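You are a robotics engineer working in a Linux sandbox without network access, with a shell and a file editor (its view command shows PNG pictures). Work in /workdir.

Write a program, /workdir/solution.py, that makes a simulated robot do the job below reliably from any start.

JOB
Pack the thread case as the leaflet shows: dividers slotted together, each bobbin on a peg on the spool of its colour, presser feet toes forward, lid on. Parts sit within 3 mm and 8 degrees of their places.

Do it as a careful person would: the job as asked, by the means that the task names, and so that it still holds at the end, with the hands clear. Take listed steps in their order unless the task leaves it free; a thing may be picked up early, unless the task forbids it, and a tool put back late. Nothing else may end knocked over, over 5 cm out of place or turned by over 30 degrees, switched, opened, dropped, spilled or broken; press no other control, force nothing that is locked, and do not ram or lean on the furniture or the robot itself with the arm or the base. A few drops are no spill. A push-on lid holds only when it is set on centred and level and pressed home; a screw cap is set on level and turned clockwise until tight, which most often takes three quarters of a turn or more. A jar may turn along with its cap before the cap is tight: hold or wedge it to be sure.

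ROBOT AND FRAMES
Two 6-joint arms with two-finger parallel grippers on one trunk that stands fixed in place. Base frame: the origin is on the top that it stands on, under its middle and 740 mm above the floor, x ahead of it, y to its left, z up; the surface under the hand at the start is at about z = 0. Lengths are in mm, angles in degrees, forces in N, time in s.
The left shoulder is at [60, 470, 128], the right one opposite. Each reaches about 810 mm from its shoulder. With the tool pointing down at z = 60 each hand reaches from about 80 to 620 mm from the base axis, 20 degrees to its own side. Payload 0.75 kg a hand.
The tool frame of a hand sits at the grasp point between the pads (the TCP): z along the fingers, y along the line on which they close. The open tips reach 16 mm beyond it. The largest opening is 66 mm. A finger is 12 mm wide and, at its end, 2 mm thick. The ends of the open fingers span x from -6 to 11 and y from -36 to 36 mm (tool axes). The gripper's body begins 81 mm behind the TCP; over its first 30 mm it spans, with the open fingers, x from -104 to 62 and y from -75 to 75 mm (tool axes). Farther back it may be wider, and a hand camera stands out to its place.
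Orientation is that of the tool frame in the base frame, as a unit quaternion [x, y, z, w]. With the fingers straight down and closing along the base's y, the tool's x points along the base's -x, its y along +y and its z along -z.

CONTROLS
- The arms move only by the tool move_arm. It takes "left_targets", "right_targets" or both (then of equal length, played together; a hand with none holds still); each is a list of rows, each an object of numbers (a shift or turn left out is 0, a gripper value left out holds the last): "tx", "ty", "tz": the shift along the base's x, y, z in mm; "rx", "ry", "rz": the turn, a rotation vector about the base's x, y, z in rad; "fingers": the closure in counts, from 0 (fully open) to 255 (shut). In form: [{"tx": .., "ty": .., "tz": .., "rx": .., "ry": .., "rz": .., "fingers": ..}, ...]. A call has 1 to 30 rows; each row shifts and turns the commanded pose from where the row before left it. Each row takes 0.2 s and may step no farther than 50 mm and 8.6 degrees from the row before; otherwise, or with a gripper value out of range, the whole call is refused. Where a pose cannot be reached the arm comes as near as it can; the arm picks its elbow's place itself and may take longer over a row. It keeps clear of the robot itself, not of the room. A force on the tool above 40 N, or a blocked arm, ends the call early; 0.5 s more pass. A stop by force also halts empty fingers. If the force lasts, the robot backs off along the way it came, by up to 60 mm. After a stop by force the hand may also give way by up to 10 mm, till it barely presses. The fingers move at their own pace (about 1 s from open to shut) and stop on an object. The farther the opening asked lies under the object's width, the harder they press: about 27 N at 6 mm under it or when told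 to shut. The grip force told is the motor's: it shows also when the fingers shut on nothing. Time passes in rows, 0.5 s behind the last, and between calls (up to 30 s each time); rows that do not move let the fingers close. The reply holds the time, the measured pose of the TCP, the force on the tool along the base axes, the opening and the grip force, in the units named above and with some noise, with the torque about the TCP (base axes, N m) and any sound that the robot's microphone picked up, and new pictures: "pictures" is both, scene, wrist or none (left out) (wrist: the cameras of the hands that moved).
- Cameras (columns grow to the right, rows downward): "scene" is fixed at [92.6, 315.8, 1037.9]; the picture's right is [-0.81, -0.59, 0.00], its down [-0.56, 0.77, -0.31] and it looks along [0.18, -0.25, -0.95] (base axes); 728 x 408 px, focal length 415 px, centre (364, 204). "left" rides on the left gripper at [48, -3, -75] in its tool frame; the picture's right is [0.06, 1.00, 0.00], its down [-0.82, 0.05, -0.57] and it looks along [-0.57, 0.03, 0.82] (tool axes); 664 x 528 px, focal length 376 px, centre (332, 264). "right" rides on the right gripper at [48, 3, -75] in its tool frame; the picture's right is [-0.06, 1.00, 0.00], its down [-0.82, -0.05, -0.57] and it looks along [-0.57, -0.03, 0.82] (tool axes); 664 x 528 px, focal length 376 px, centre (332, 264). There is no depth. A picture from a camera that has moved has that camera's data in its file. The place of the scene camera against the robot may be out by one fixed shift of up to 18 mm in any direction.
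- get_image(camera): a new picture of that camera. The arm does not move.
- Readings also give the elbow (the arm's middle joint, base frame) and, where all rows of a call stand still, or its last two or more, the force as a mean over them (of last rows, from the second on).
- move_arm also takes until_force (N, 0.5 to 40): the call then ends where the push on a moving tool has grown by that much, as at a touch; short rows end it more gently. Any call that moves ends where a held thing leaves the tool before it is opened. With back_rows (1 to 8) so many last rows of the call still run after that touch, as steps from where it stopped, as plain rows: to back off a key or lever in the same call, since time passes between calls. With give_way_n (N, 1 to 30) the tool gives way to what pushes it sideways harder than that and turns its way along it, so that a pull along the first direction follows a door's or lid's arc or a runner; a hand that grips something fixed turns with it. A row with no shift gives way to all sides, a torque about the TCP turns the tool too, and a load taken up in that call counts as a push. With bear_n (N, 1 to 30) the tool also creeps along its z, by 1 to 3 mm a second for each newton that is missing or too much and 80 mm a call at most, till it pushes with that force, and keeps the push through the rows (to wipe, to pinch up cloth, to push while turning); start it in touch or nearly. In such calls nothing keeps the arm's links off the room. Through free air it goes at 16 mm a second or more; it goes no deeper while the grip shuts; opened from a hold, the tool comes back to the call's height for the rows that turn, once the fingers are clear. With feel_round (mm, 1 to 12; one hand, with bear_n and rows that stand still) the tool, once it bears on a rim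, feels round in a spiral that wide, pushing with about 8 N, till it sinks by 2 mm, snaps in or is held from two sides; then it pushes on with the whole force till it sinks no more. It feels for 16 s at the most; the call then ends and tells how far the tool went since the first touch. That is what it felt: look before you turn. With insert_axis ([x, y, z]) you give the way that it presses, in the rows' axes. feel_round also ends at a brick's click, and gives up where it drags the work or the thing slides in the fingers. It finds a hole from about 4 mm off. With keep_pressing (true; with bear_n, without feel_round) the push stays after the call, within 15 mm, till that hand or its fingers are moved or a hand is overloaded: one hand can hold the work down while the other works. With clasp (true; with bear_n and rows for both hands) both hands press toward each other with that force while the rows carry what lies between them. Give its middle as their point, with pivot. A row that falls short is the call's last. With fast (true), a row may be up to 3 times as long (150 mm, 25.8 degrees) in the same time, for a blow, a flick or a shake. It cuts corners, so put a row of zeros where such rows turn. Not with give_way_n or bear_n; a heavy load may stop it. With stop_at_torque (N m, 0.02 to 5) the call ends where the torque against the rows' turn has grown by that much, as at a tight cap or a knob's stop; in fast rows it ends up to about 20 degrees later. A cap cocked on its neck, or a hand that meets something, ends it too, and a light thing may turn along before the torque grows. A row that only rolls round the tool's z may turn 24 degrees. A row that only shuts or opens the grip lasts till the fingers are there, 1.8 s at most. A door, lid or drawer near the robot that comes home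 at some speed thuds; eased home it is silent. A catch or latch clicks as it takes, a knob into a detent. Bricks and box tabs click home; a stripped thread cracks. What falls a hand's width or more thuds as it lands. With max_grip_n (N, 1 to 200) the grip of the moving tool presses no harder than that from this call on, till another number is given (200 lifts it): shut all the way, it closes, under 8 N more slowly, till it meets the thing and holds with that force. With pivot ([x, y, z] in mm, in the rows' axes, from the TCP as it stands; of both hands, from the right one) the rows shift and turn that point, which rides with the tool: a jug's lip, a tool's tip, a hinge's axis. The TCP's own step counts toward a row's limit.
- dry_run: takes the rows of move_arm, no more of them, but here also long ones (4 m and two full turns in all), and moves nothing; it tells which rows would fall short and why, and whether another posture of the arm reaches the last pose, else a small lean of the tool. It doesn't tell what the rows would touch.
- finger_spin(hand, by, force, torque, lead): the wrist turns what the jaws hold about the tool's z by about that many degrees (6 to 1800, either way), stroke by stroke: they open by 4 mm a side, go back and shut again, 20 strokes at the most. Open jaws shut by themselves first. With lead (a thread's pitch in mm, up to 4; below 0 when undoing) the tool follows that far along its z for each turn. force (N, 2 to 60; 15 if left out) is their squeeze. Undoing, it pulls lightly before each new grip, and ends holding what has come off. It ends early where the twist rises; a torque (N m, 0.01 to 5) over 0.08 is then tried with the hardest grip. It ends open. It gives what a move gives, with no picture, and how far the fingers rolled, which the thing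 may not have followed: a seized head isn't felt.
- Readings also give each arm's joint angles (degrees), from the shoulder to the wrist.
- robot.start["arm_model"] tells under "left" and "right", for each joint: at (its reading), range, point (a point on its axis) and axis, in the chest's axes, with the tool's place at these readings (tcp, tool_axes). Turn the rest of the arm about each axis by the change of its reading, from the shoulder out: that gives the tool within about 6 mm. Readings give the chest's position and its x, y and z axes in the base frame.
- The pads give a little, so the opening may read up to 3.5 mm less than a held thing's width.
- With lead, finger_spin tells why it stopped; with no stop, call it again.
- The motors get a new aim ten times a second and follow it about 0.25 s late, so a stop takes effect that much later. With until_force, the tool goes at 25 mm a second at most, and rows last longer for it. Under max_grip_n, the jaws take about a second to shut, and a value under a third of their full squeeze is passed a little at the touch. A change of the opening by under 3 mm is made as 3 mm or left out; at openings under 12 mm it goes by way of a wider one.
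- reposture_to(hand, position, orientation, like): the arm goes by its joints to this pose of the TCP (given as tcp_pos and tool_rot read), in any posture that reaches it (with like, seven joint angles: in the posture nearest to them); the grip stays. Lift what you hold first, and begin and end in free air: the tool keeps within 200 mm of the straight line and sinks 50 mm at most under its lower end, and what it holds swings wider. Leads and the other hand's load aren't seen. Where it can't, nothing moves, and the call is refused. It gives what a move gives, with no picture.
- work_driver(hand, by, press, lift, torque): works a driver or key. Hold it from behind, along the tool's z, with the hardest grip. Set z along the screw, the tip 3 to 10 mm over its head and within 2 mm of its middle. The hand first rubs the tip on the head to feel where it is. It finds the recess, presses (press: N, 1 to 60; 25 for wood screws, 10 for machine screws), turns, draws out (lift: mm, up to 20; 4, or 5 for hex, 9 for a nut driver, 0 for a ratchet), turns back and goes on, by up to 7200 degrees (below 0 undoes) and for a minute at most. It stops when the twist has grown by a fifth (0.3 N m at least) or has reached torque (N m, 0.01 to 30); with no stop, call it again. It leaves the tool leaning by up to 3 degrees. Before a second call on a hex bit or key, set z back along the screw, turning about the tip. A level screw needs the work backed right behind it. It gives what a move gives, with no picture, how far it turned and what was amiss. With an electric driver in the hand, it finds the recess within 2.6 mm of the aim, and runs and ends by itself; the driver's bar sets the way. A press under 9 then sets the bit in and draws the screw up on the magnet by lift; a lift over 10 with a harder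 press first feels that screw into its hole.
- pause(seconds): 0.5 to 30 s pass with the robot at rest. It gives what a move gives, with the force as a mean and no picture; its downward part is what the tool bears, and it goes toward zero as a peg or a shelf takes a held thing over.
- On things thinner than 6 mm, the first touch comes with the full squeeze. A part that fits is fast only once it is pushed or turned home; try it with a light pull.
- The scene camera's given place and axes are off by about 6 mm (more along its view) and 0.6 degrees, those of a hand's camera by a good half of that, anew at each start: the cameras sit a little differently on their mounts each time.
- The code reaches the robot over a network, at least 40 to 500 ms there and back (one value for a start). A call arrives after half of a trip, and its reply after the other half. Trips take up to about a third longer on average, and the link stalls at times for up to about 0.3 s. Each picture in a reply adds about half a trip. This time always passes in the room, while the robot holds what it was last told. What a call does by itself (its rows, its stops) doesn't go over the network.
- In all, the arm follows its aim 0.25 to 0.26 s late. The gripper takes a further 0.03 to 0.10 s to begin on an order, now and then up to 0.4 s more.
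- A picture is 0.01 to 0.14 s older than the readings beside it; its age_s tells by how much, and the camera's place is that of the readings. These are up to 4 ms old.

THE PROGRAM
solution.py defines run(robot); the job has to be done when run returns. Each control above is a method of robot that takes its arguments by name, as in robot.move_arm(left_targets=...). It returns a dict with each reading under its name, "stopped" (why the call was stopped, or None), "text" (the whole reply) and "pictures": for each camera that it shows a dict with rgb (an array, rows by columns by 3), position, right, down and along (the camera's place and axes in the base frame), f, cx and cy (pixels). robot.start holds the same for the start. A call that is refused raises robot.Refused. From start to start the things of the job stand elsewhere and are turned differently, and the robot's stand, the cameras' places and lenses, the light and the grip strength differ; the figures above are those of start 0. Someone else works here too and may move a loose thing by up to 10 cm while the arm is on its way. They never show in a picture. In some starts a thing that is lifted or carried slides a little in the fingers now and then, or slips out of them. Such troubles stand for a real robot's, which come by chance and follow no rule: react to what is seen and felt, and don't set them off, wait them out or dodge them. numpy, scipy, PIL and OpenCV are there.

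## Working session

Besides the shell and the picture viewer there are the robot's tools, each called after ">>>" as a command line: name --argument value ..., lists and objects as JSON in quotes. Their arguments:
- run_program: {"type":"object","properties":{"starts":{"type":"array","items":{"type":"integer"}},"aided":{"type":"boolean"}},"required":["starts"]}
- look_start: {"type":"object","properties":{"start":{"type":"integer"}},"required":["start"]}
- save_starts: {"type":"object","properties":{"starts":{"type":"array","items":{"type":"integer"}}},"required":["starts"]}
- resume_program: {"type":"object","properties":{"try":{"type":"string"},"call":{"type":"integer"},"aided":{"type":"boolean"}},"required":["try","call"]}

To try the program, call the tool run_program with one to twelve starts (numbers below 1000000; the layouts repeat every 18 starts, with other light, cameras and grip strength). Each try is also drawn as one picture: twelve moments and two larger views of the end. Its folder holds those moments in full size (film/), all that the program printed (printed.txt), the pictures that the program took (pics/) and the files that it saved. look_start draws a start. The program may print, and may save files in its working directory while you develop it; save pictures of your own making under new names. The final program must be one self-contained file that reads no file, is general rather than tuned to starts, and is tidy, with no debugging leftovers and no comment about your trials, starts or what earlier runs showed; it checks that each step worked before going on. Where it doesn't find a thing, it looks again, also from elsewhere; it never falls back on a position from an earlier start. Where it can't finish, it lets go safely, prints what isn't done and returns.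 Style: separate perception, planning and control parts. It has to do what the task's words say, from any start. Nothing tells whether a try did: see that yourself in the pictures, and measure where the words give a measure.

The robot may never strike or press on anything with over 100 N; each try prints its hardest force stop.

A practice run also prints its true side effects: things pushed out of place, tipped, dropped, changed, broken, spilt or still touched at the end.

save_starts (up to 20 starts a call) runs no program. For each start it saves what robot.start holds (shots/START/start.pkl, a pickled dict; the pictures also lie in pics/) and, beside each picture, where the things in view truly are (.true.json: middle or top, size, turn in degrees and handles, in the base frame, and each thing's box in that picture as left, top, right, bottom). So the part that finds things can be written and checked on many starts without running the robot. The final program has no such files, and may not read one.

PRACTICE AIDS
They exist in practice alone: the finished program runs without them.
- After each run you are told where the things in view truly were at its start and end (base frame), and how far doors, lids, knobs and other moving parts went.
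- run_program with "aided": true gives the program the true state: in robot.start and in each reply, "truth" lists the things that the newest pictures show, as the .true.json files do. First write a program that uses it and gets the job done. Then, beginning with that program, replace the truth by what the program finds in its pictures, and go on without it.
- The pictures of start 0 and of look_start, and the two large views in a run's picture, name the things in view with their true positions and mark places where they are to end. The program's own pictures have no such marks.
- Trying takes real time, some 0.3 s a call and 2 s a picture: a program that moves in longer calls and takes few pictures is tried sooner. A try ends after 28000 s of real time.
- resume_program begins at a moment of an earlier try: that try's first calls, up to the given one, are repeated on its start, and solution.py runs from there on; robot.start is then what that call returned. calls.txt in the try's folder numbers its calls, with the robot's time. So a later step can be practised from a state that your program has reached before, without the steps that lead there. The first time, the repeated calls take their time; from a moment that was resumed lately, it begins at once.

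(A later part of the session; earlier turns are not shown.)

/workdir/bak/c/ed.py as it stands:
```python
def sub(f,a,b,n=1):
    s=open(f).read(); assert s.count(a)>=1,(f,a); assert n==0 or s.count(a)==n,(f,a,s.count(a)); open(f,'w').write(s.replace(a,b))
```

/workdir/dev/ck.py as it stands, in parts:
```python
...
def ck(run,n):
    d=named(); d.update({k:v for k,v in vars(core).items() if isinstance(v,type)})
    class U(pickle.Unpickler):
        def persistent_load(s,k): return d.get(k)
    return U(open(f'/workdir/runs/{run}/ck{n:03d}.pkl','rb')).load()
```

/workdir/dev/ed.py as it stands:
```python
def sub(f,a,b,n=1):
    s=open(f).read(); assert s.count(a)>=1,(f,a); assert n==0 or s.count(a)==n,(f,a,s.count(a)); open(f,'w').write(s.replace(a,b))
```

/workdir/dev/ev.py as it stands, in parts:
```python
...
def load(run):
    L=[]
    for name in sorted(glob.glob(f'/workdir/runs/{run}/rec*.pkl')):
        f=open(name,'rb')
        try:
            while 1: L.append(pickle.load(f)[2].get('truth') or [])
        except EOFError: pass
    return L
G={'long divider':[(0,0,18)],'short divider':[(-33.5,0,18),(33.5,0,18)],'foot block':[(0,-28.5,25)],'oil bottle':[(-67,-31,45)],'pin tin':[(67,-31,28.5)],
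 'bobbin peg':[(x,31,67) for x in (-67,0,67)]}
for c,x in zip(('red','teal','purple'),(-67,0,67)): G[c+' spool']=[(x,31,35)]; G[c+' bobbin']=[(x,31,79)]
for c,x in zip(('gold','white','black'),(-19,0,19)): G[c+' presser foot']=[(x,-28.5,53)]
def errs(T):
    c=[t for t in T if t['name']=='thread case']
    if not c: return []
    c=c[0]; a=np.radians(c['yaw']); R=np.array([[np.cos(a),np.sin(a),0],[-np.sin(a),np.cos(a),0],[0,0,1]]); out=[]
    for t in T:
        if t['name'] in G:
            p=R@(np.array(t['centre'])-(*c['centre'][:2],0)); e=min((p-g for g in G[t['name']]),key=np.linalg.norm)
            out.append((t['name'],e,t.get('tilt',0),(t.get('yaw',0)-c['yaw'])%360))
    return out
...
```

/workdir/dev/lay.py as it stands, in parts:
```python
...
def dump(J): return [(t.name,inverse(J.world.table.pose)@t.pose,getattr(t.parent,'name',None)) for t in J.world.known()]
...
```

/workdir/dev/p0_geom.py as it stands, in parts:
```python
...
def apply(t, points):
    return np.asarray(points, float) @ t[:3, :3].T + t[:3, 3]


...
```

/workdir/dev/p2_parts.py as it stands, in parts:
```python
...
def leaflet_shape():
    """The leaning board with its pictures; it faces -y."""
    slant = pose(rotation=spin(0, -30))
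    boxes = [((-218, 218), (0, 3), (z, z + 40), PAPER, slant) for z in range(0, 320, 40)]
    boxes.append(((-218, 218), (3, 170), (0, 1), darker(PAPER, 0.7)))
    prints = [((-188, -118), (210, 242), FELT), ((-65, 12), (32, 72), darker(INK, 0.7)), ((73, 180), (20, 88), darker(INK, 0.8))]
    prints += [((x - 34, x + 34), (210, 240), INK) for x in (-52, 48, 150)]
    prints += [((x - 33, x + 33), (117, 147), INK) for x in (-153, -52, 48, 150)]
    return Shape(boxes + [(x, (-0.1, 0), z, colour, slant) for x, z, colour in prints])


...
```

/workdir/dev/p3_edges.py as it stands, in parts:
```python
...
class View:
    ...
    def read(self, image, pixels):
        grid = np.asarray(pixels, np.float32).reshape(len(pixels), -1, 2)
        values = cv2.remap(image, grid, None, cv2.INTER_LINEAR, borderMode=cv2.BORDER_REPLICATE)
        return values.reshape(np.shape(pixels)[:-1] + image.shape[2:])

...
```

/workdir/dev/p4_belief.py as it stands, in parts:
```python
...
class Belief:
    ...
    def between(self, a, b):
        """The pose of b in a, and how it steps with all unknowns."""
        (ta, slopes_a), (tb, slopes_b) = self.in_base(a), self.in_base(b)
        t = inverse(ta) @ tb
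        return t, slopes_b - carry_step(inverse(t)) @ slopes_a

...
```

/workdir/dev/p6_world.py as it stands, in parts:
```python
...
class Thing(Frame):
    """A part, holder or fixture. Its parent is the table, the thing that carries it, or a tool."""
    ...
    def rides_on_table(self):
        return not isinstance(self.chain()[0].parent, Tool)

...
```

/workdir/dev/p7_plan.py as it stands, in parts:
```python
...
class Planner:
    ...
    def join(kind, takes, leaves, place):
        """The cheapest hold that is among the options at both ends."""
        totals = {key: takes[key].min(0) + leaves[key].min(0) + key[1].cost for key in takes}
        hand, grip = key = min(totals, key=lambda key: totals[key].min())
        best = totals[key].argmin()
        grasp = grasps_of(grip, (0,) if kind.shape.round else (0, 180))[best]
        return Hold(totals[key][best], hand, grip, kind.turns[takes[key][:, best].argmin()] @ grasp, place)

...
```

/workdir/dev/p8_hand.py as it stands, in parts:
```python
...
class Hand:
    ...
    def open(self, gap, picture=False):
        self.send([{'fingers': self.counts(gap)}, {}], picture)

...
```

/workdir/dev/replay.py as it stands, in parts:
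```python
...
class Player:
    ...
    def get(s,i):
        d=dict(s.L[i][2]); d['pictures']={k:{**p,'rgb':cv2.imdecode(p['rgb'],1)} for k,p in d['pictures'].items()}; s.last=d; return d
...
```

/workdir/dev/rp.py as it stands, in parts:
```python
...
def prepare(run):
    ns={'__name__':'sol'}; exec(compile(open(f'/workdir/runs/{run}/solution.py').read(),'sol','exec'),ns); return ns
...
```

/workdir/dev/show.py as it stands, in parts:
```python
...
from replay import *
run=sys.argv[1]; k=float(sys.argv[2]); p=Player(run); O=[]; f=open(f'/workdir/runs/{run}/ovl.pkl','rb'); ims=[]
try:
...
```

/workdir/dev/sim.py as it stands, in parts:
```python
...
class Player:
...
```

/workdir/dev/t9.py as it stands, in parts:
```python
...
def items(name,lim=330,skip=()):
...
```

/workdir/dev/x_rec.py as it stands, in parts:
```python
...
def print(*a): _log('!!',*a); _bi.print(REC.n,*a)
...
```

```bash
cd /workdir/dev && cat rp.py ck.py core.py par.sh; cat p3_edges.py p4_belief.py
```

```text
# replays a run with its own solution.py:  ns=prepare(run); ns['_wrap'](...); go(ns,run,upto)
from replay import *
def prepare(run):
    ns={'__name__':'sol'}; exec(compile(open(f'/workdir/runs/{run}/solution.py').read(),'sol','exec'),ns); return ns
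def go(ns,run,upto=None):
    p=Player(run); p.L=p.L[:upto+1] if upto else p.L
    try: ns['run'](p)
    except EOFError as e: print(e)
from sv import *
def ck(run,n):
    d=named(); d.update({k:v for k,v in vars(core).items() if isinstance(v,type)})
    class U(pickle.Unpickler):
        def persistent_load(s,k): return d.get(k)
    return U(open(f'/workdir/runs/{run}/ck{n:03d}.pkl','rb')).load()
# dev loader: executes the parts in order into this namespace
import glob,os
for _f in sorted(glob.glob('/workdir/dev/p[0-9]_*.py')):
    exec(compile(open(_f).read(),_f,'exec'))
#!/bin/bash
# par.sh script a b : runs script with two argument lists in parallel
export OMP_NUM_THREADS=1 OPENBLAS_NUM_THREADS=1
python $1 $2 > /tmp/o1 2>&1 &
python $1 $3 > /tmp/o2 2>&1; wait; cat /tmp/o1 /tmp/o2


# ============================================================================
# Perception: fitting a shape to the edges in a picture
# ============================================================================

def tone_of(colour):
    """Colours are compared as logarithms, in which a change of light is a shift."""
    return np.log(np.maximum(colour, 0) + 14)


class View:
    """One picture, with the part of it that the robot's own fingers leave free."""

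    def __init__(self, picture, camera):
        self.camera = camera
        self.rgb = cv2.GaussianBlur(picture['rgb'].astype(np.float32), (0, 0), 0.6)
        self.f = picture['f']
        self.centre = np.array([picture['cx'], picture['cy']]) - 0.5
        self.free = np.zeros(self.rgb.shape[:2], np.uint8)
        self.free[2:-2, 2:-2] = 1

    def busy(self):
        """From 0 where the picture is plain to 1 where it is full of edges."""
        light = cv2.GaussianBlur(tone_of(self.rgb.mean(2)), (0, 0), 0.7)
        slope = np.minimum(np.hypot(*np.gradient(light)), 0.05)
        return np.clip((cv2.GaussianBlur(slope, (0, 0), 2) - 0.008) / 0.02, 0, 1)

    def project(self, points):
        return points[..., :2] / np.maximum(points[..., 2:], 1e-3) * self.f + self.centre

    def rays(self, pixels):
        flat = (np.asarray(pixels, float) - self.centre) / self.f
        return np.concatenate([flat, np.ones_like(flat[..., :1])], -1)

    def read(self, image, pixels):
        grid = np.asarray(pixels, np.float32).reshape(len(pixels), -1, 2)
        values = cv2.remap(image, grid, None, cv2.INTER_LINEAR, borderMode=cv2.BORDER_REPLICATE)
        return values.reshape(np.shape(pixels)[:-1] + image.shape[2:])

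    def tones(self, points):
        """The log colours at which points in the camera's frame show."""
        return tone_of(self.read(self.rgb, self.project(points)))

    def shows(self, points):
        return (self.read(self.free, self.project(points)) > 0) & (points[..., 2] > 20)

    def across(self, points, tangents):
        """Unit vectors in the picture across the edges through these points."""
        way = unit(self.project(points + 0.1 * tangents) - self.project(points))
        return np.c_[-way[:, 1], way[:, 0]]


def cast_all(bodies, rays):
    """Depth, normal and colour of the first body (shape, pose in the camera) that each ray meets."""
    depth, normal = np.full(len(rays), np.inf), np.zeros((len(rays), 3))
    colour = np.tile(np.array(TABLE, float), (len(rays), 1))
    ways = unit(rays)
    for shape, t in bodies:
        near = np.flatnonzero(np.linalg.norm(np.cross(ways, apply(t, shape.middle)), axis=1) < shape.radius)
        if len(near):
            d, n, c = shape.cast(inverse(t)[:3, 3], rays[near] @ t[:3, :3])
            first = d < depth[near]
            depth[near[first]], normal[near[first]], colour[near[first]] = d[first], n[first] @ t[:3, :3].T, c[first]
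    return depth, normal, colour


def shaded(colour, normal, up):
    """Log colour of a surface that is lit from above; a zero normal is the table's."""
    lift = np.where(normal.any(1), normal @ up, 1.0)
    return tone_of(colour * (0.63 + 0.37 * np.maximum(lift[:, None], -0.3)))


def visible_edges(view, shape, t, others, up, most=320):
    """Points on the shape's visible edges, their tangents, the change of colour across them (zero if it is
    unknown) and the side that is background."""
    spacing = max(3.5 * np.linalg.norm(apply(t, shape.middle)) / view.f, shape.radius / 40)
    points, tangents, _ = shape.edges(inverse(t)[:3, 3], spacing)
    keep = view.shows(apply(t, points))
    if keep.sum() < 3:
        return [points[:0]] * 4
    points, tangents = points[keep], tangents[keep]
    seen, bodies = apply(t, points), [(shape, t)] + others
    keep = cast_all(bodies, seen / seen[:, 2:])[0] > seen[:, 2] - 0.15
    points, tangents, seen = points[keep], tangents[keep], seen[keep]
    pixels, across = view.project(seen), view.across(seen, tangents @ t[:3, :3].T)
    (d0, n0, c0), (d1, n1, c1) = (cast_all(bodies, view.rays(pixels + s * across)) for s in (-1.2, 1.2))
    change = shaded(c1, n1, up) - shaded(c0, n0, up)
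    keep = np.flatnonzero((np.linalg.norm(change, axis=1) > 0.1) | (n0.any(1) != n1.any(1)))
    change[(c0 == MIRROR).all(1) | (c1 == MIRROR).all(1)] = 0
    keep = keep[np.unique(np.round(pixels[keep] / 1.5), axis=0, return_index=True)[1]]
    keep = np.sort(keep)[np.linspace(0, len(keep) - 1, min(most, len(keep))).astype(int)]
    return points[keep], tangents[keep], change[keep], (1.0 * (d1 > 1.02 * d0) - (d0 > 1.02 * d1))[keep]


def edge_candidates(view, pixels, across, change, reach):
    """For each point, where edges cross its normal and how much each looks like the expected one."""
    offsets = np.arange(-reach - 3, reach + 4)
    along = np.c_[across[:, 1], -across[:, 0]]
    lines = pixels[:, None] + offsets[:, None] * across[:, None]
    profile = sum(view.read(view.rgb, lines + s * along[:, None]) for s in (-1.3, 0, 1.3)) / 3
    slope = np.linalg.norm(profile[:, 3:-1] - profile[:, 1:-3], axis=2)
    before, here, after = slope[:, :-2], slope[:, 1:-1], slope[:, 2:]
    where = offsets[3:-3] + 0.5 * (after - before) / np.maximum(2 * here - before - after, 1e-3)
    logs = tone_of(profile)
    step = logs[:, 5:-1] - logs[:, 1:-5]
    light, wanted_light = step.mean(2), change.mean(1)[:, None]
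    hue, wanted_hue = step - light[..., None], (change - wanted_light)[:, None]
    misfit = ((light - wanted_light) / (0.15 + 0.5 * np.abs(wanted_light))) ** 2 \
        + ((hue - wanted_hue) ** 2).sum(2) / (0.07 + 0.45 * np.linalg.norm(wanted_hue, axis=2)) ** 2
    size = (step ** 2).sum(2)
    weight = size / (size + 0.08 ** 2) * (0.12 + 0.88 * np.exp(-misfit / 2 * change.any(1)[:, None]))
    weight *= (here >= before) & (here > after) & (view.read(view.free, lines[:, 3:-3]) > 0)
    best = np.argsort(-weight, axis=1)[:, :2 + reach // 5]
    weight = np.take_along_axis(weight, best, 1)
    return np.where(weight > 0, np.take_along_axis(where, best, 1), 1e3), weight


def edge_slopes(view, t, points, across):
    """How far each edge point moves across its edge, in pixels, for a step of the body."""
    seen = apply(t, points)
    pull = np.c_[across, -(across * seen[:, :2]).sum(1) / seen[:, 2]] * view.f / seen[:, 2:] @ t[:3, :3]
    return np.c_[pull, np.cross(points, pull) * np.pi / 180]


def align_edges(slopes, where, weight, mean, cov, spread):
    """The most likely step of the body, from many starts within a spread (pixels); with its information and match."""
    stray, worth = 0.1, 0.2
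    firm = np.linalg.inv(cov)

    def closeness(steps, width):
        return weight * np.exp(-0.5 * ((where - (steps @ slopes.T)[..., None]) / width) ** 2)

    def merit(steps, width):
        return (np.log1p(closeness(steps, width).max(2) / stray).sum(1) * worth
                - 0.5 * np.einsum('hi,ij,hj->h', steps - mean, firm, steps - mean))

    steps, widths = np.zeros((1, len(mean))), [1.5, 1.0, 0.7, 0.7]
    if spread > 1.5:
        wide = max(spread / 3.5, 1.5)
        scatter = np.linalg.inv(firm + slopes.T @ slopes / len(slopes) / spread ** 2)
        tries = 1.3 * np.random.default_rng(0).normal(size=(400, len(mean))) @ np.linalg.cholesky(scatter).T
        steps = np.vstack([steps, tries[np.argsort(-merit(tries, wide))[:20]]])
        widths = list(np.geomspace(wide, 0.8, 9))
    for width in widths:
        share = closeness(steps, width)
        share /= share.sum(2, keepdims=True) + stray
        gain = worth / (0.6 * width) ** 2
        information = gain * (slopes.T * share.sum(2)[:, None]) @ slopes
        pull = gain * (share * where).sum(2) @ slopes
        steps = np.linalg.solve(information + firm, (pull + firm @ mean)[..., None])[..., 0]
    best = merit(steps, 0.9).argmax()
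    return steps[best], information[best], pull[best], closeness(steps[best:best + 1], 1.0).max(2).mean()


class Fit:
    """A body's pose in the camera, what the picture alone tells about a step from it, and the match."""

    def __init__(self, t, information, pull, match, count):
        self.pose, self.information, self.pull, self.match, self.count = t, information, pull, match, count
        self.support = (match + 0.02) * count ** 0.6


def fit_edges(view, edges_at, guess, cov):
    """Fits a body to the picture. edges_at(pose) gives its visible edges, cov the guess's doubt.

    Blur makes an outline swell or shrink all round. That is fitted along, so that it is not taken for nearness.
    """
    t, cov = guess, linalg.block_diag(cov + np.eye(6) * 1e-4, 0.5 ** 2)
    for attempt in range(5):
        points, tangents, change, outward = edges_at(t)
        if len(points) < 8:
            return None
        seen = apply(t, points)
        across = view.across(seen, tangents @ t[:3, :3].T)
        slopes = np.c_[edge_slopes(view, t, points, across), outward]
        if attempt == 0:
            spread = np.sqrt(np.percentile(np.einsum('ni,ij,nj->n', slopes, cov, slopes), 80))
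        where, weight = edge_candidates(view, view.project(seen), across, change, int(min(3 * spread + 4, 70)))
        step, information, pull, match = align_edges(slopes, where, weight, np.r_[step_of(inverse(t) @ guess), 0], cov, spread)
        t = t @ nudge(step[:6])
        moved = np.abs(slopes @ step).max()
        if moved < 2.5 and spread < 5:
            break
        spread = spread / 2.5 if spread > 5 else min(spread, moved) / 3
    swell = information[:6, 6] / (information[6, 6] + 1 / cov[6, 6])
    information, pull = information[:6, :6] - np.outer(swell, information[6, :6]), pull[:6] - swell * pull[6]
    return Fit(t, information, pull - information @ step[:6], match, len(points))


def finger_outline(gap, side):
    """Corners of one finger's outline in the tool frame: outer edge, tip, inner edge."""
    corners = np.array([(12.87, 19.14, -23.45), (4.93, 1.5, 16), (4.93, 0, 16), (-4.93, 0, 16), (-26.6, 6, -43.45)])
    return (corners + (0, gap / 2, 0)) * (1, side, 1)


def hide_fingers(view, mount, gap):
    """Takes the fingers out of the view's free part."""
    hidden = np.zeros_like(view.free)
    for side in (-1, 1):
        c = view.project(apply(inverse(mount), finger_outline(gap, side)))
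        outer, inner = c[1] + unit(c[0] - c[1]) * 900, c[3] + unit(c[4] - c[3]) * 900
        outline = [c[1], c[2], c[3], inner, (outer[0], inner[1]), outer]
        cv2.fillPoly(hidden, [np.round(outline).astype(np.int32)], 1)
        if gap < 36:
            base = view.project(apply(inverse(mount), [(30, side * (gap / 2 + 9), -48), (30, side * 99, -48)]))
            cv2.fillPoly(hidden, [np.round([base[0], base[1], (base[1, 0], 999), (base[0, 0], 999)]).astype(np.int32)], 1)
    view.free[cv2.dilate(hidden, np.ones((7, 7), np.uint8)) > 0] = 0


def finger_edges(gap):
    """The fingers' outline, in the form of visible_edges."""
    points, tangents = [], []
    for side in (-1, 1):
        c = finger_outline(gap, side)
        for a, b, shares in ((c[0], c[1], (0.3, 0.96, 24)), (c[2], c[3], (0.12, 0.88, 12)), (c[3], c[4], (0.04, 0.8, 24))):
            points += list(a + np.linspace(*shares)[:, None] * (b - a))
            tangents += [unit(b - a) * side] * shares[2]
    return np.array(points), np.array(tangents), np.full((len(points), 3), 1.3), np.zeros(len(points))


# ============================================================================
# Perception: one Kalman filter over the arms' errors, the cameras and all things
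# ============================================================================

class Frame:
    """A pose in a parent frame (None is the base), whose doubt the filter keeps."""

    scale = None

    def __init__(self, parent, local):
        self.parent, self.local = parent, local

    def link(self):
        """The pose in the parent, and how it steps with this frame's unknowns."""
        return self.local, np.eye(6)

    def correct(self, step):
        self.local = self.local @ nudge(step)

    @property
    def pose(self):
        return self.local if self.parent is None else self.parent.pose @ self.local


class Tool(Frame):
    """Where the fingers truly are: the motors' readings with fixed, load-bound and passing errors."""

    FIXED = (0.6, 0.5, 0.6, 1.5, 2.5, 2.5)
    SAG = (0.001, 0.03, 0.05, 0.3, 0.4, 0.001)
    PASSING = np.array([0.05, 0.06, 0.08, 0.1, 0.1, 0.1])
    DRIFT = 0.015
    DOUBT = np.r_[FIXED, SAG, PASSING, 1, 0.5, 1]

    def __init__(self, linkage, q):
        self.parent, self.linkage, self.q = None, linkage, q
        self.errors = np.r_[np.zeros(18), 3, 0, 0]
        self.correct(0)

    def error_at(self, q):
        return self.errors[:6] + self.errors[6:12] * self.linkage.loads(q) + self.errors[12:18]

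    def pose_at(self, q):
        return self.linkage.tool(q + self.error_at(q)) @ pose(self.errors[18:])

    def angles(self, tools):
        """The readings at which the fingers are truly at these poses."""
        q = self.linkage.angles(tools @ pose(-self.errors[18:]))
        return q - self.error_at(q - self.errors[:6] if q.ndim == 1 else self.q)

    def link(self):
        joints = np.kron(np.eye(2), self.local[:3, :3].T) @ self.linkage.slopes(self.q + self.error_at(self.q))
        return self.local, np.hstack([joints, joints * self.linkage.loads(self.q), joints, np.eye(6, 3)])

    def correct(self, step):
        self.errors = self.errors + step
        self.local = self.pose_at(self.q)


class Scale:
    """By how many percent a sort of thing looks larger than its model, about a point in it."""

    def __init__(self, centre):
        self.centre, self.excess = centre, 0.0

    def correct(self, step):
        self.excess += step[0]


class Belief:
    """The joint doubt about all frames."""

    PICTURE_FLOOR = np.diag([0.12, 0.12, 0.2, 0.12, 0.12, 0.08]) ** 2

    def __init__(self):
        self.cov, self.slots = np.zeros((0, 0)), {}

    def add(self, frame, doubt):
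        n = len(self.cov)
        self.slots[frame] = slice(n, n + len(doubt))
        self.cov = np.pad(self.cov, (0, len(doubt)))
        self.loosen(frame, doubt)
        return frame

    def remove(self, frame):
        gone = self.slots.pop(frame)
        self.cov = np.delete(np.delete(self.cov, gone, 0), gone, 1)
        size = gone.stop - gone.start
        self.slots = {other: slice(slot.start - size, slot.stop - size) if slot.start > gone.start else slot
                      for other, slot in self.slots.items()}

    def loosen(self, frame, doubt, about=None):
        """Adds doubt, along the frame's own axes or along those of a pose in it."""
        slot, turn = self.slots[frame], np.eye(len(doubt)) if about is None else carry_step(about)
        self.cov[slot, slot] += turn @ np.diag(np.square(doubt)) @ turn.T

    def in_base(self, frame):
        if frame is None:
            return np.eye(4), np.zeros((6, len(self.cov)))
        (t, slopes), (local, own) = self.in_base(frame.parent), frame.link()
        slopes = carry_step(inverse(local)) @ slopes
        slopes[:, self.slots[frame]] += own
        return t @ local, slopes

    def between(self, a, b):
        """The pose of b in a, and how it steps with all unknowns."""
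        (ta, slopes_a), (tb, slopes_b) = self.in_base(a), self.in_base(b)
        t = inverse(ta) @ tb
        return t, slopes_b - carry_step(inverse(t)) @ slopes_a

    def apparent(self, a, b):
        """The same, as it seems to a camera at a: what looks larger seems nearer."""
        t, slopes = self.between(a, b)
        if b.scale:
            ray = apply(t, b.scale.centre) / 100
            slopes[:3, self.slots[b.scale]] -= (ray @ t[:3, :3])[:, None]
            t = pose(-ray * b.scale.excess) @ t
        return t, slopes

    def guess(self, a, b):
        t, slopes = self.apparent(a, b)
        return t, slopes @ self.cov @ slopes.T

    def observe(self, a, b, fit):
        """Takes in a measured pose of b in a."""
        blur = np.linalg.inv(np.eye(6) + fit.information @ self.PICTURE_FLOOR)
        information, pull = blur @ fit.information, blur @ fit.pull
        total = np.zeros(len(self.cov))
        for _ in range(3):
            t, slopes = self.apparent(a, b)
            shared = self.cov @ slopes.T
            gain = shared @ np.linalg.inv(np.eye(6) + information @ slopes @ shared)
            step = gain @ (pull - information @ (step_of(inverse(fit.pose) @ t) - slopes @ total)) - total
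            total += step
            for frame, slot in self.slots.items():
                frame.correct(step[slot])
        self.cov -= gain @ information @ shared.T
        self.cov = (self.cov + self.cov.T) / 2

    def attach(self, frame, parent):
        """Hangs a frame on a new parent, right where it is."""
        t, slopes = self.between(parent, frame)
        slot, shared = self.slots[frame], slopes @ self.cov
        self.cov[slot], self.cov[:, slot] = shared, shared.T
        self.cov[slot, slot] = shared @ slopes.T
        frame.parent, frame.local = parent, t

    def turn(self, frame, by):
        """Describes the same body by another frame, which lies at a pose in the old one."""
        slot, carry = self.slots[frame], carry_step(inverse(by))
        self.cov[slot] = carry @ self.cov[slot]
        self.cov[:, slot] = self.cov[:, slot] @ carry.T
        frame.local = frame.local @ by

    def put(self, frame, parent, local, doubt, about=None):
        """Forgets what was known of a frame and sets it at a pose in a parent."""
        if frame in self.slots:
            self.remove(frame)
        frame.parent, frame.local = parent, local
        self.loosen(self.add(frame, np.zeros(6)), doubt, about)

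    def moved(self, tool, q):
        """New readings: the passing errors fade with the way that each joint went."""
        kept = np.exp(-np.abs(q - tool.q) / 4 - 0.3 * (np.abs(q - tool.q).max() > 0.15))
        rows = np.arange(len(self.cov))[self.slots[tool]][12:18]
        self.cov[rows] *= kept[:, None]
        self.cov[:, rows] *= kept
        self.cov[rows, rows] += (1 - kept ** 2) * tool.PASSING ** 2
        self.cov[rows - 12, rows - 12] += tool.DRIFT ** 2 * np.abs(q - tool.q)
        tool.q = q
        tool.correct(np.r_[np.zeros(12), (kept - 1) * tool.errors[12:18], np.zeros(3)])
```

```bash
cd /workdir/dev && cat > x_ev.py <<'E'
# ---- events for the shadow replay
def _things(J): return [J.case,J.lid,J.leaflet,J.block,*J.cans,*J.dividers,*J.pegs,*J.spools,*J.bobbins,*J.feet,*J.holders,J.world.table,J.world,J.handler,J.world.belief,*J.hands,J.world.wall,J]
_EV=dict(f=None,depth=0,views=0)
def _event(cls,name):
    f=getattr(cls,name)
    def g(self,*a,**k):
        if _EV['f'] and not _EV['depth']:
            ids={id(o):i for i,o in enumerate(_things(JOB))}
            class P(_pk.Pickler):
                def persistent_id(s,o): return ('view',o.tag) if isinstance(o,View) else ids.get(id(o))
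            P(_EV['f']).dump((REC.n,self,name,() if name in('read','overhead_view') else a,k,[t.lost for t in _things(JOB)[:24]],[t.place for t in _things(JOB)[:24]])); _EV['f'].flush()
        _EV['depth']+=1
        try: r=f(self,*a,**k)
        finally: _EV['depth']-=1
        if name.endswith('_view'): r.tag=REC.n
        return r
    setattr(cls,name,g)
for _c,_ns in ((Hand,'read hold'),(World,'hand_view overhead_view kept discard measure find take_up set jostled let_go grip_holds'),(Handler,'watch watch_both'),(Belief,'attach')):
    for _n in _ns.split():
        if hasattr(_c,_n): _event(_c,_n)
E
cat > mkev.py <<'E'
from rp import *
for run in sys.argv[1].split(','):
    ns=prepare(run); exec(open('x_ev.py').read(),ns)
    first=sorted(glob.glob(f'/workdir/runs/{run}/ck*.pkl'))[0]; ns['_RESUME']=first; ns['_EV']['f']=open(f'/workdir/runs/{run}/events.pkl','wb')
    p=Player(run); p.n=int(first[-7:-4]); R=ns['_Rec']; i0=R.__init__
    def init(s,r): i0(s,r); s.n=r.n
    R.__init__=init
    try: ns['run'](p)
    except EOFError as e: print(e)
    print(run,'ended at',p.n,'of',len(p.L))
E
time ./par.sh mkev.py 019_start41,019_start43 019_start45,019_start47 | grep -v 'no way'
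```

```text
24  in advance | File "sol", line 2128, in g | File "sol", line 1854, in pick | File "sol", line 1760, in look | File "sol", line 1671, in follow | File "sol", line 1678, in send | File "sol", line 1683, in call | File "<string>", line 11, in g | _pickle.PicklingError: Can't pickle <class 'sol.Place'>: import of module 'sol' failed
24 pics 2 cpu 1 real 0
019_start41 ended at 24 of 403
22 28, in g | File "sol", line 1854, in pick | File "sol", line 1756, in look | File "sol", line 1751, in park | File "sol", line 1671, in follow | File "sol", line 1678, in send | File "sol", line 1683, in call | File "<string>", line 11, in g | _pickle.PicklingError: Can't pickle <class 'sol.Place'>: import of module 'sol' failed
22 pics 1 cpu 2 real 0
019_start43 ended at 22 of 389
21 28, in g | File "sol", line 1854, in pick | File "sol", line 1756, in look | File "sol", line 1751, in park | File "sol", line 1671, in follow | File "sol", line 1678, in send | File "sol", line 1683, in call | File "<string>", line 11, in g | _pickle.PicklingError: Can't pickle <class 'sol.Place'>: import of module 'sol' failed
21 pics 1 cpu 1 real 0
019_start45 ended at 21 of 413
21 28, in g | File "sol", line 1854, in pick | File "sol", line 1756, in look | File "sol", line 1751, in park | File "sol", line 1671, in follow | File "sol", line 1678, in send | File "sol", line 1683, in call | File "<string>", line 11, in g | _pickle.PicklingError: Can't pickle <class 'sol.Place'>: import of module 'sol' failed
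21 pics 1 cpu 1 real 0
019_start47 ended at 21 of 394
real	0m1.835s
user	0m2.919s
sys	0m0.639s
```

```bash
cd /workdir/dev && python - <<'E'
from ed import *
sub('x_ev.py',"if isinstance(o,View) else ids.get(id(o))","if isinstance(o,View) else 'Place' if o is Place else ids.get(id(o))")
E
time ./par.sh mkev.py 019_start41,019_start43 019_start45,019_start47 | grep -v 'no way'
```

```text
68 the short divider does not go home
216 the purple bobbin does not go home
226 the purple bobbin is not where it was
330 the gold foot is not where it was
363 the black foot is not where it was
402 pics 129 cpu 217 real 219
019_start41 ended at 402 of 403
41 the long divider does not go home
98 the teal spool is not where it was
224 the purple bobbin does not go home
351 the left arm stopped: stopped in row 3 (left hand): the held thing left the tool; the commanded pose is now the measured one
388 pics 118 cpu 381 real 165
019_start43 ended at 388 of 389
268 the oil bottle does not go home
381 the red spool does not go home
412 pics 117 cpu 172 real 172
019_start45 ended at 412 of 413
330 the black foot does not go home
347 the black foot does not go home
363 the black foot does not go home
393 n bring | sol.Setback: the short divider could not be put in its place
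393 pics 122 cpu 346 real 176
019_start47 ended at 393 of 394
real	6m26.272s
user	11m50.561s
sys	0m17.366s
```

```bash
cd /workdir/dev && cat > sh.py <<'E'
# shadow replay: the recorded perception events of a run, through the present code
from ck import *
def things(J): return [J.case,J.lid,J.leaflet,J.block,*J.cans,*J.dividers,*J.pegs,*J.spools,*J.bobbins,*J.feet,*J.holders,J.world.table,J.world,J.handler,J.world.belief,*J.hands,J.world.wall,J]
def f1(v): return '['+' '.join('%.1f'%x for x in v).replace('-0.0','0').replace('0.0','0')+']'
class Shadow:
    def __init__(s,run,first=None):
        s.run=run; cks=[int(f[-7:-4]) for f in sorted(glob.glob(f'/workdir/runs/{run}/ck*.pkl'))]
        s.n=s.first=max([c for c in cks if c<=(first or 0)] or cks[:1]); s.J=ck(run,s.first); s.W=s.J.world; s.p=Player(run); s.views={}; s.T=things(s.J)
    def truth(s,th,n=None):
        nm={'case':'thread case','peg':'bobbin peg'}.get(th.name,th.name.replace(' foot',' presser foot') if th.name.endswith('foot') else th.name)
        c=[t for t in s.p.L[n or s.n][2].get('truth') or [] if t['name']==nm]; m=apply(th.pose,th.kind.shape.middle)
        return min(c,key=lambda t:np.linalg.norm(t['centre']-m)) if c else None
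    def events(s,upto=9999):
        f=open(f'/workdir/runs/{s.run}/events.pkl','rb')
        class U(pickle.Unpickler):
            def persistent_load(u,k): return s.views.get(k[1]) if isinstance(k,tuple) else Place if k=='Place' else s.T[k]
        while 1:
            try: n,o,name,a,k,lost,places=U(f).load()
            except EOFError: return
            if n>upto: return
            if n<=s.first: continue
            s.n=n
            for t,l,p in zip(s.T,lost,places): t.lost=l; t.place=p
            yield o,name,a,k
    def do(s,o,name,a,k):
        if name=='read': a=(s.p.get(s.n),)
        if name=='overhead_view': a=(s.p.get(s.n)['pictures']['scene'],)
        try: r=getattr(o,name)(*a,**k)
        except Setback as e: r=e
        if name.endswith('_view'): s.views={n:v for n,v in s.views.items() if n>s.n-25}; s.views[s.n]=s.view=r
        return r
E
cat > t25.py <<'E'
# common z offset of seated spools/cans/block against the case
from sh import *
def slack(self,old=Thing.slack):
    s,a=old(self)
    if self.handled and self.rides_on_table(): s=np.array(s)*(1,1,0,0,0,1)
    return s,a
Thing.slack=slack
for run in sys.argv[1].split(','):
    S=Shadow(run); J=S.J
    for o,name,a,k in S.events():
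        if name=='take_up' and (a[1] is J.lid or a[1].handled and a[1].parent is J.case): break
        if name=='set' and a[1] is J.case: k=dict(resting=(2.5,.1,.1))
        S.do(o,name,a,k)
    print(run,*['%s %s z%.1f+-%.1f s%.1f;'%(t.name[:7],f1((t.local-t.place.local)[:2,3]),t.local[2,3]-6,np.sqrt(S.W.belief.between(J.case,t)[1][2]@S.W.belief.cov@S.W.belief.between(J.case,t)[1][2]),t.scale.excess) for t in J.dividers+J.spools+[J.block]+J.cans],'case z %.1f'%J.case.local[2,3])
E
time ./par.sh t25.py 019_start41,019_start43 019_start45,019_start47; for r in 41:368 43:342 45:364 47:393; do python ev.py 019_start${r%:*} ${r#*:}; done
```

```text
019_start41 long di [0.3 0.6] z0.6+-0.1 s0.7; short d [0 0.3] z0.6+-0.2 s0.0; short d [-0.2 0.3] z0.5+-0.2 s0.0; red spo [-0.2 0] z1.8+-0.2 s-0.0; teal sp [-0.3 -0.6] z1.9+-0.2 s-0.0; purple  [-1.2 -2.3] z1.9+-0.2 s-0.0; foot bl [1.6 0.8] z0.5+-0.2 s-0.2; oil bot [0.1 -0.2] z1.8+-0.3 s0.2; pin tin [-0.2 -0.1] z1.0+-0.4 s0.1; case z -0.2
019_start43 long di [-0.1 0.3] z1.3+-0.1 s0.1; short d [0.6 -0.6] z0.7+-0.2 s0.3; short d [-0.6 0.3] z0.2+-0.1 s0.3; red spo [-0.5 1.0] z1.6+-0.2 s0.3; teal sp [-1.2 -0.2] z1.4+-0.2 s0.3; purple  [-0.3 1.1] z1.8+-0.2 s0.3; foot bl [-2.5 -1.4] z0.8+-0.2 s-0.2; oil bot [-0.4 -0.7] z1.4+-0.3 s0.4; pin tin [-1.6 -0.1] z1.6+-0.3 s-0.6; case z -0.3
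Traceback (most recent call last):
  File "/workdir/dev/t25.py", line 14, in <module>
    print(run,*['%s %s z%.1f+-%.1f s%.1f;'%(t.name[:7],f1((t.local-t.place.local)[:2,3]),t.local[2,3]-6,np.sqrt(S.W.belief.between(J.case,t)[1][2]@S.W.belief.cov@S.W.belief.between(J.case,t)[1][2]),t.scale.excess) for t in J.dividers+J.spools+[J.block]+J.cans],'case z %.1f'%J.case.local[2,3])
                                                                   ^^^^^^^^^^^^^
AttributeError: 'NoneType' object has no attribute 'local'
368 long D .0 .0 0; short D -.5 -.4 0; short D -.5 .4 0; redS -.6 .8 0; bobbin peg -1.5 -2.9 0; redB -.5 -.2 0; tealS -.5 -1.0 0; bobbin peg -.5 -1.0 0; tealB -.5 -2.0 0; purpleS -1.5 -2.9 0; bobbin peg -.5 -.2 0; purpleB -1.5 -1.9 0 t180; foot block 1.5 .5 0 y0; goldF 2.5 .2 0 y0; whiteF 1.5 .5 0 y0
342 long D -.0 1.0 0; short D .5 1.0 0; short D -.5 1.0 0; redS .0 2.0 0; bobbin peg .0 1.0 0; redB .0 3.0 0; tealS -1.0 1.0 0; bobbin peg .0 3.0 0; tealB -1.0 1.0 0; purpleS .0 2.0 0; bobbin peg -1.0 1.0 0; purpleB .0 1.0 0; foot block -2.0 -.5 0 y359; goldF -3.0 -1.5 0 y359; whiteF -2.0 -1.5 0 y359
364 long D .0 .0 0; short D .5 -.0 0; short D -.5 .0 0; redS 1.0 -1.0 0; bobbin peg .0 -1.0 0; redB 1.0 .0 0; tealS -1.0 1.0 0; bobbin peg 1.0 -1.0 0; tealB .0 2.0 0; purpleS .0 -.0 0; bobbin peg .0 1.0 0; purpleB .0 -.0 0; foot block 1.0 -.5 0 y0; goldF 2.0 -.5 0 y1; whiteF 2.0 .5 0 y1
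393 long D .9 1.1 0; short D .1 .9 0; short D 1.6 1.3 0; redS 1.6 1.3 0; bobbin peg .1 1.2 0; redB 1.7 .3 0; tealS 1.1 1.4 0; bobbin peg -.4 1.4 0; tealB .2 .3 0; purpleS -.4 1.4 0; bobbin peg 1.6 1.3 0; purpleB .5 1.5 0; foot block 3.9 4.8 0 y180; goldF 2.8 4.3 0 y0; whiteF 4.0 3.8 0 y0
real	4m33.007s
user	5m33.957s
sys	0m7.793s
```

```bash
cd /workdir/dev && grep -E 'put off|PICK' ../runs/019_start43/log.txt | awk '{printf "%s:%s ",$1,($2=="PICK"?$3"_"$4:"put")}'; python show.py 019_start43 1 96:spool 116:spool 342:teal 343:teal 268:oil 290:tin
```

```text
21:long_divider 52:put 52:short_divider 69:put 69:short_divider 83:put 83:red_spool 96:put 96:teal_spool 101:teal_spool 116:put 116:purple_spool 128:put 128:peg_left 143:put 143:peg_right 158:put 158:peg_left 173:put 173:red_bobbin 189:put 189:teal_bobbin 204:put 204:purple_bobbin 237:put 237:foot_block 254:put 254:oil_bottle 268:put 268:pin_tin 290:put 290:gold_foot 308:put 308:white_foot 324:put 324:black_foot 339:put 344:foot_block 355:foot_block 370:put 370:lid_right 387:put Traceback (most recent call last):
  File "/workdir/dev/show.py", line 11, in <module>
    h=[o[3] for o in mine if name in o[1]][0]; c=(h.min(0)+h.max(0))/2; r=np.ptp(h,axis=0).max()*.9; box=np.r_[c-r*1.26,c+r*1.26]; box[1],box[3]=c[1]-r,c[1]+r; kk=k*528/(2*r)
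      ~~~~~~~~~~~~~~~~~~~~~~~~~~~~~~~~~~~~^^^
IndexError: list index out of range
```

View /workdir/v/a.png

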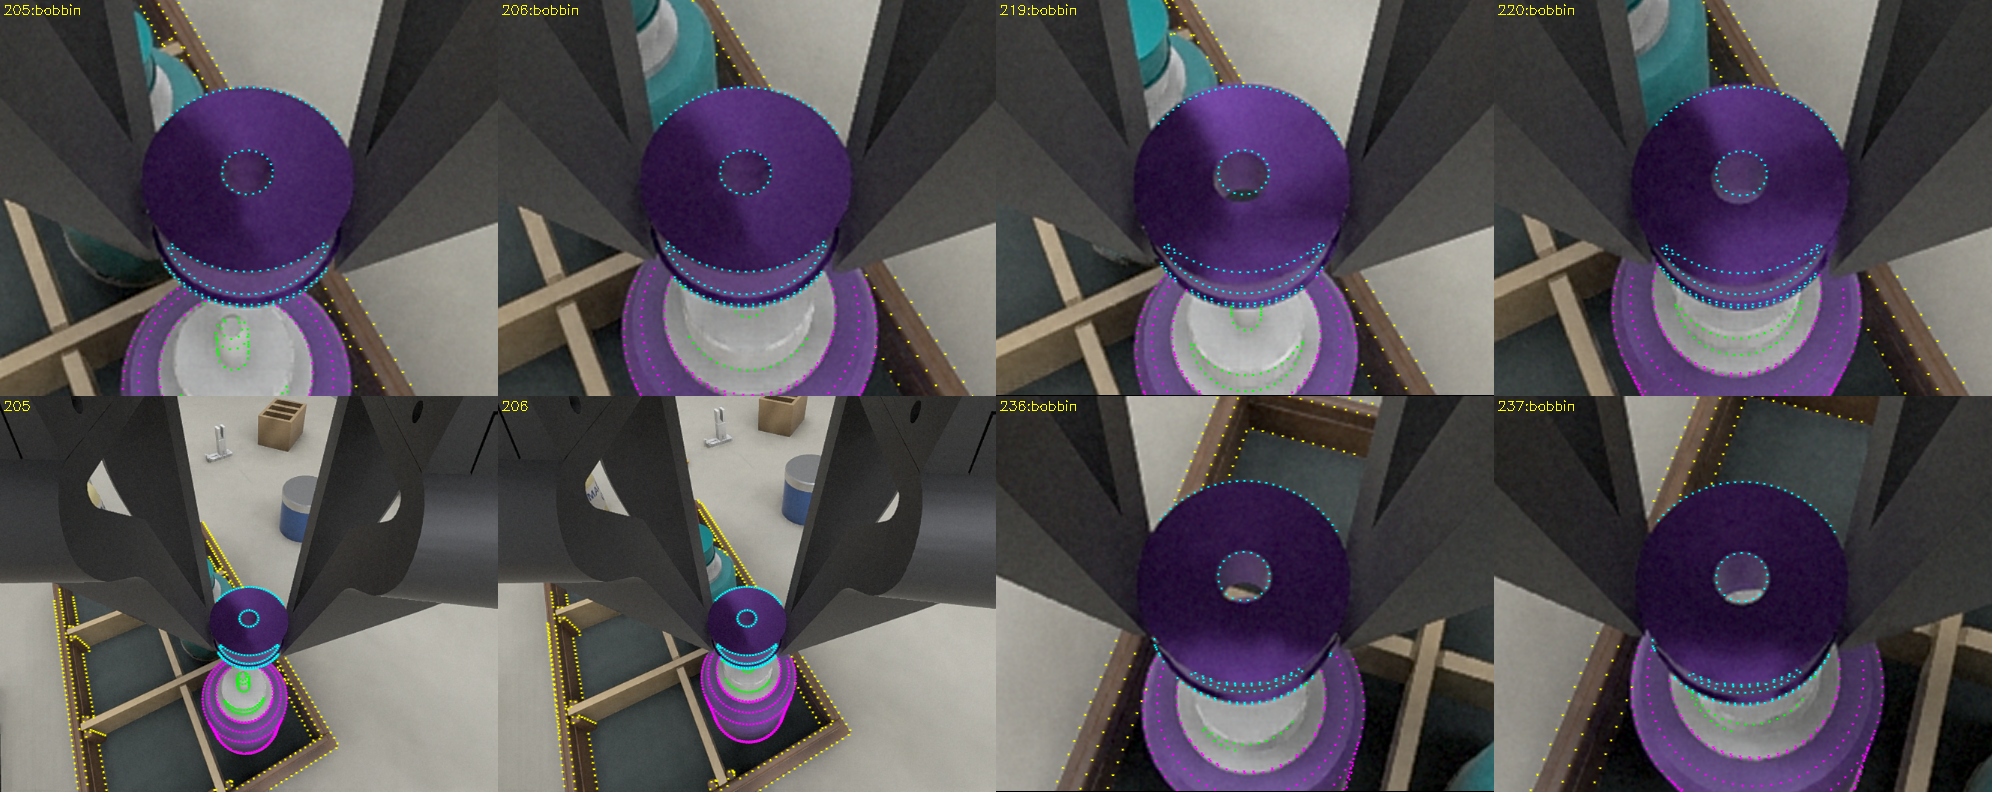

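```bash
cd /workdir/dev && sed -i 's|^run=sys.argv\[1\]; k=|os.system("rm -f /workdir/v/a.png"); run=sys.argv[1]; k=|' show.py && python show.py 019_start43 1.5 96 342:case
```

```text
(no output)
```

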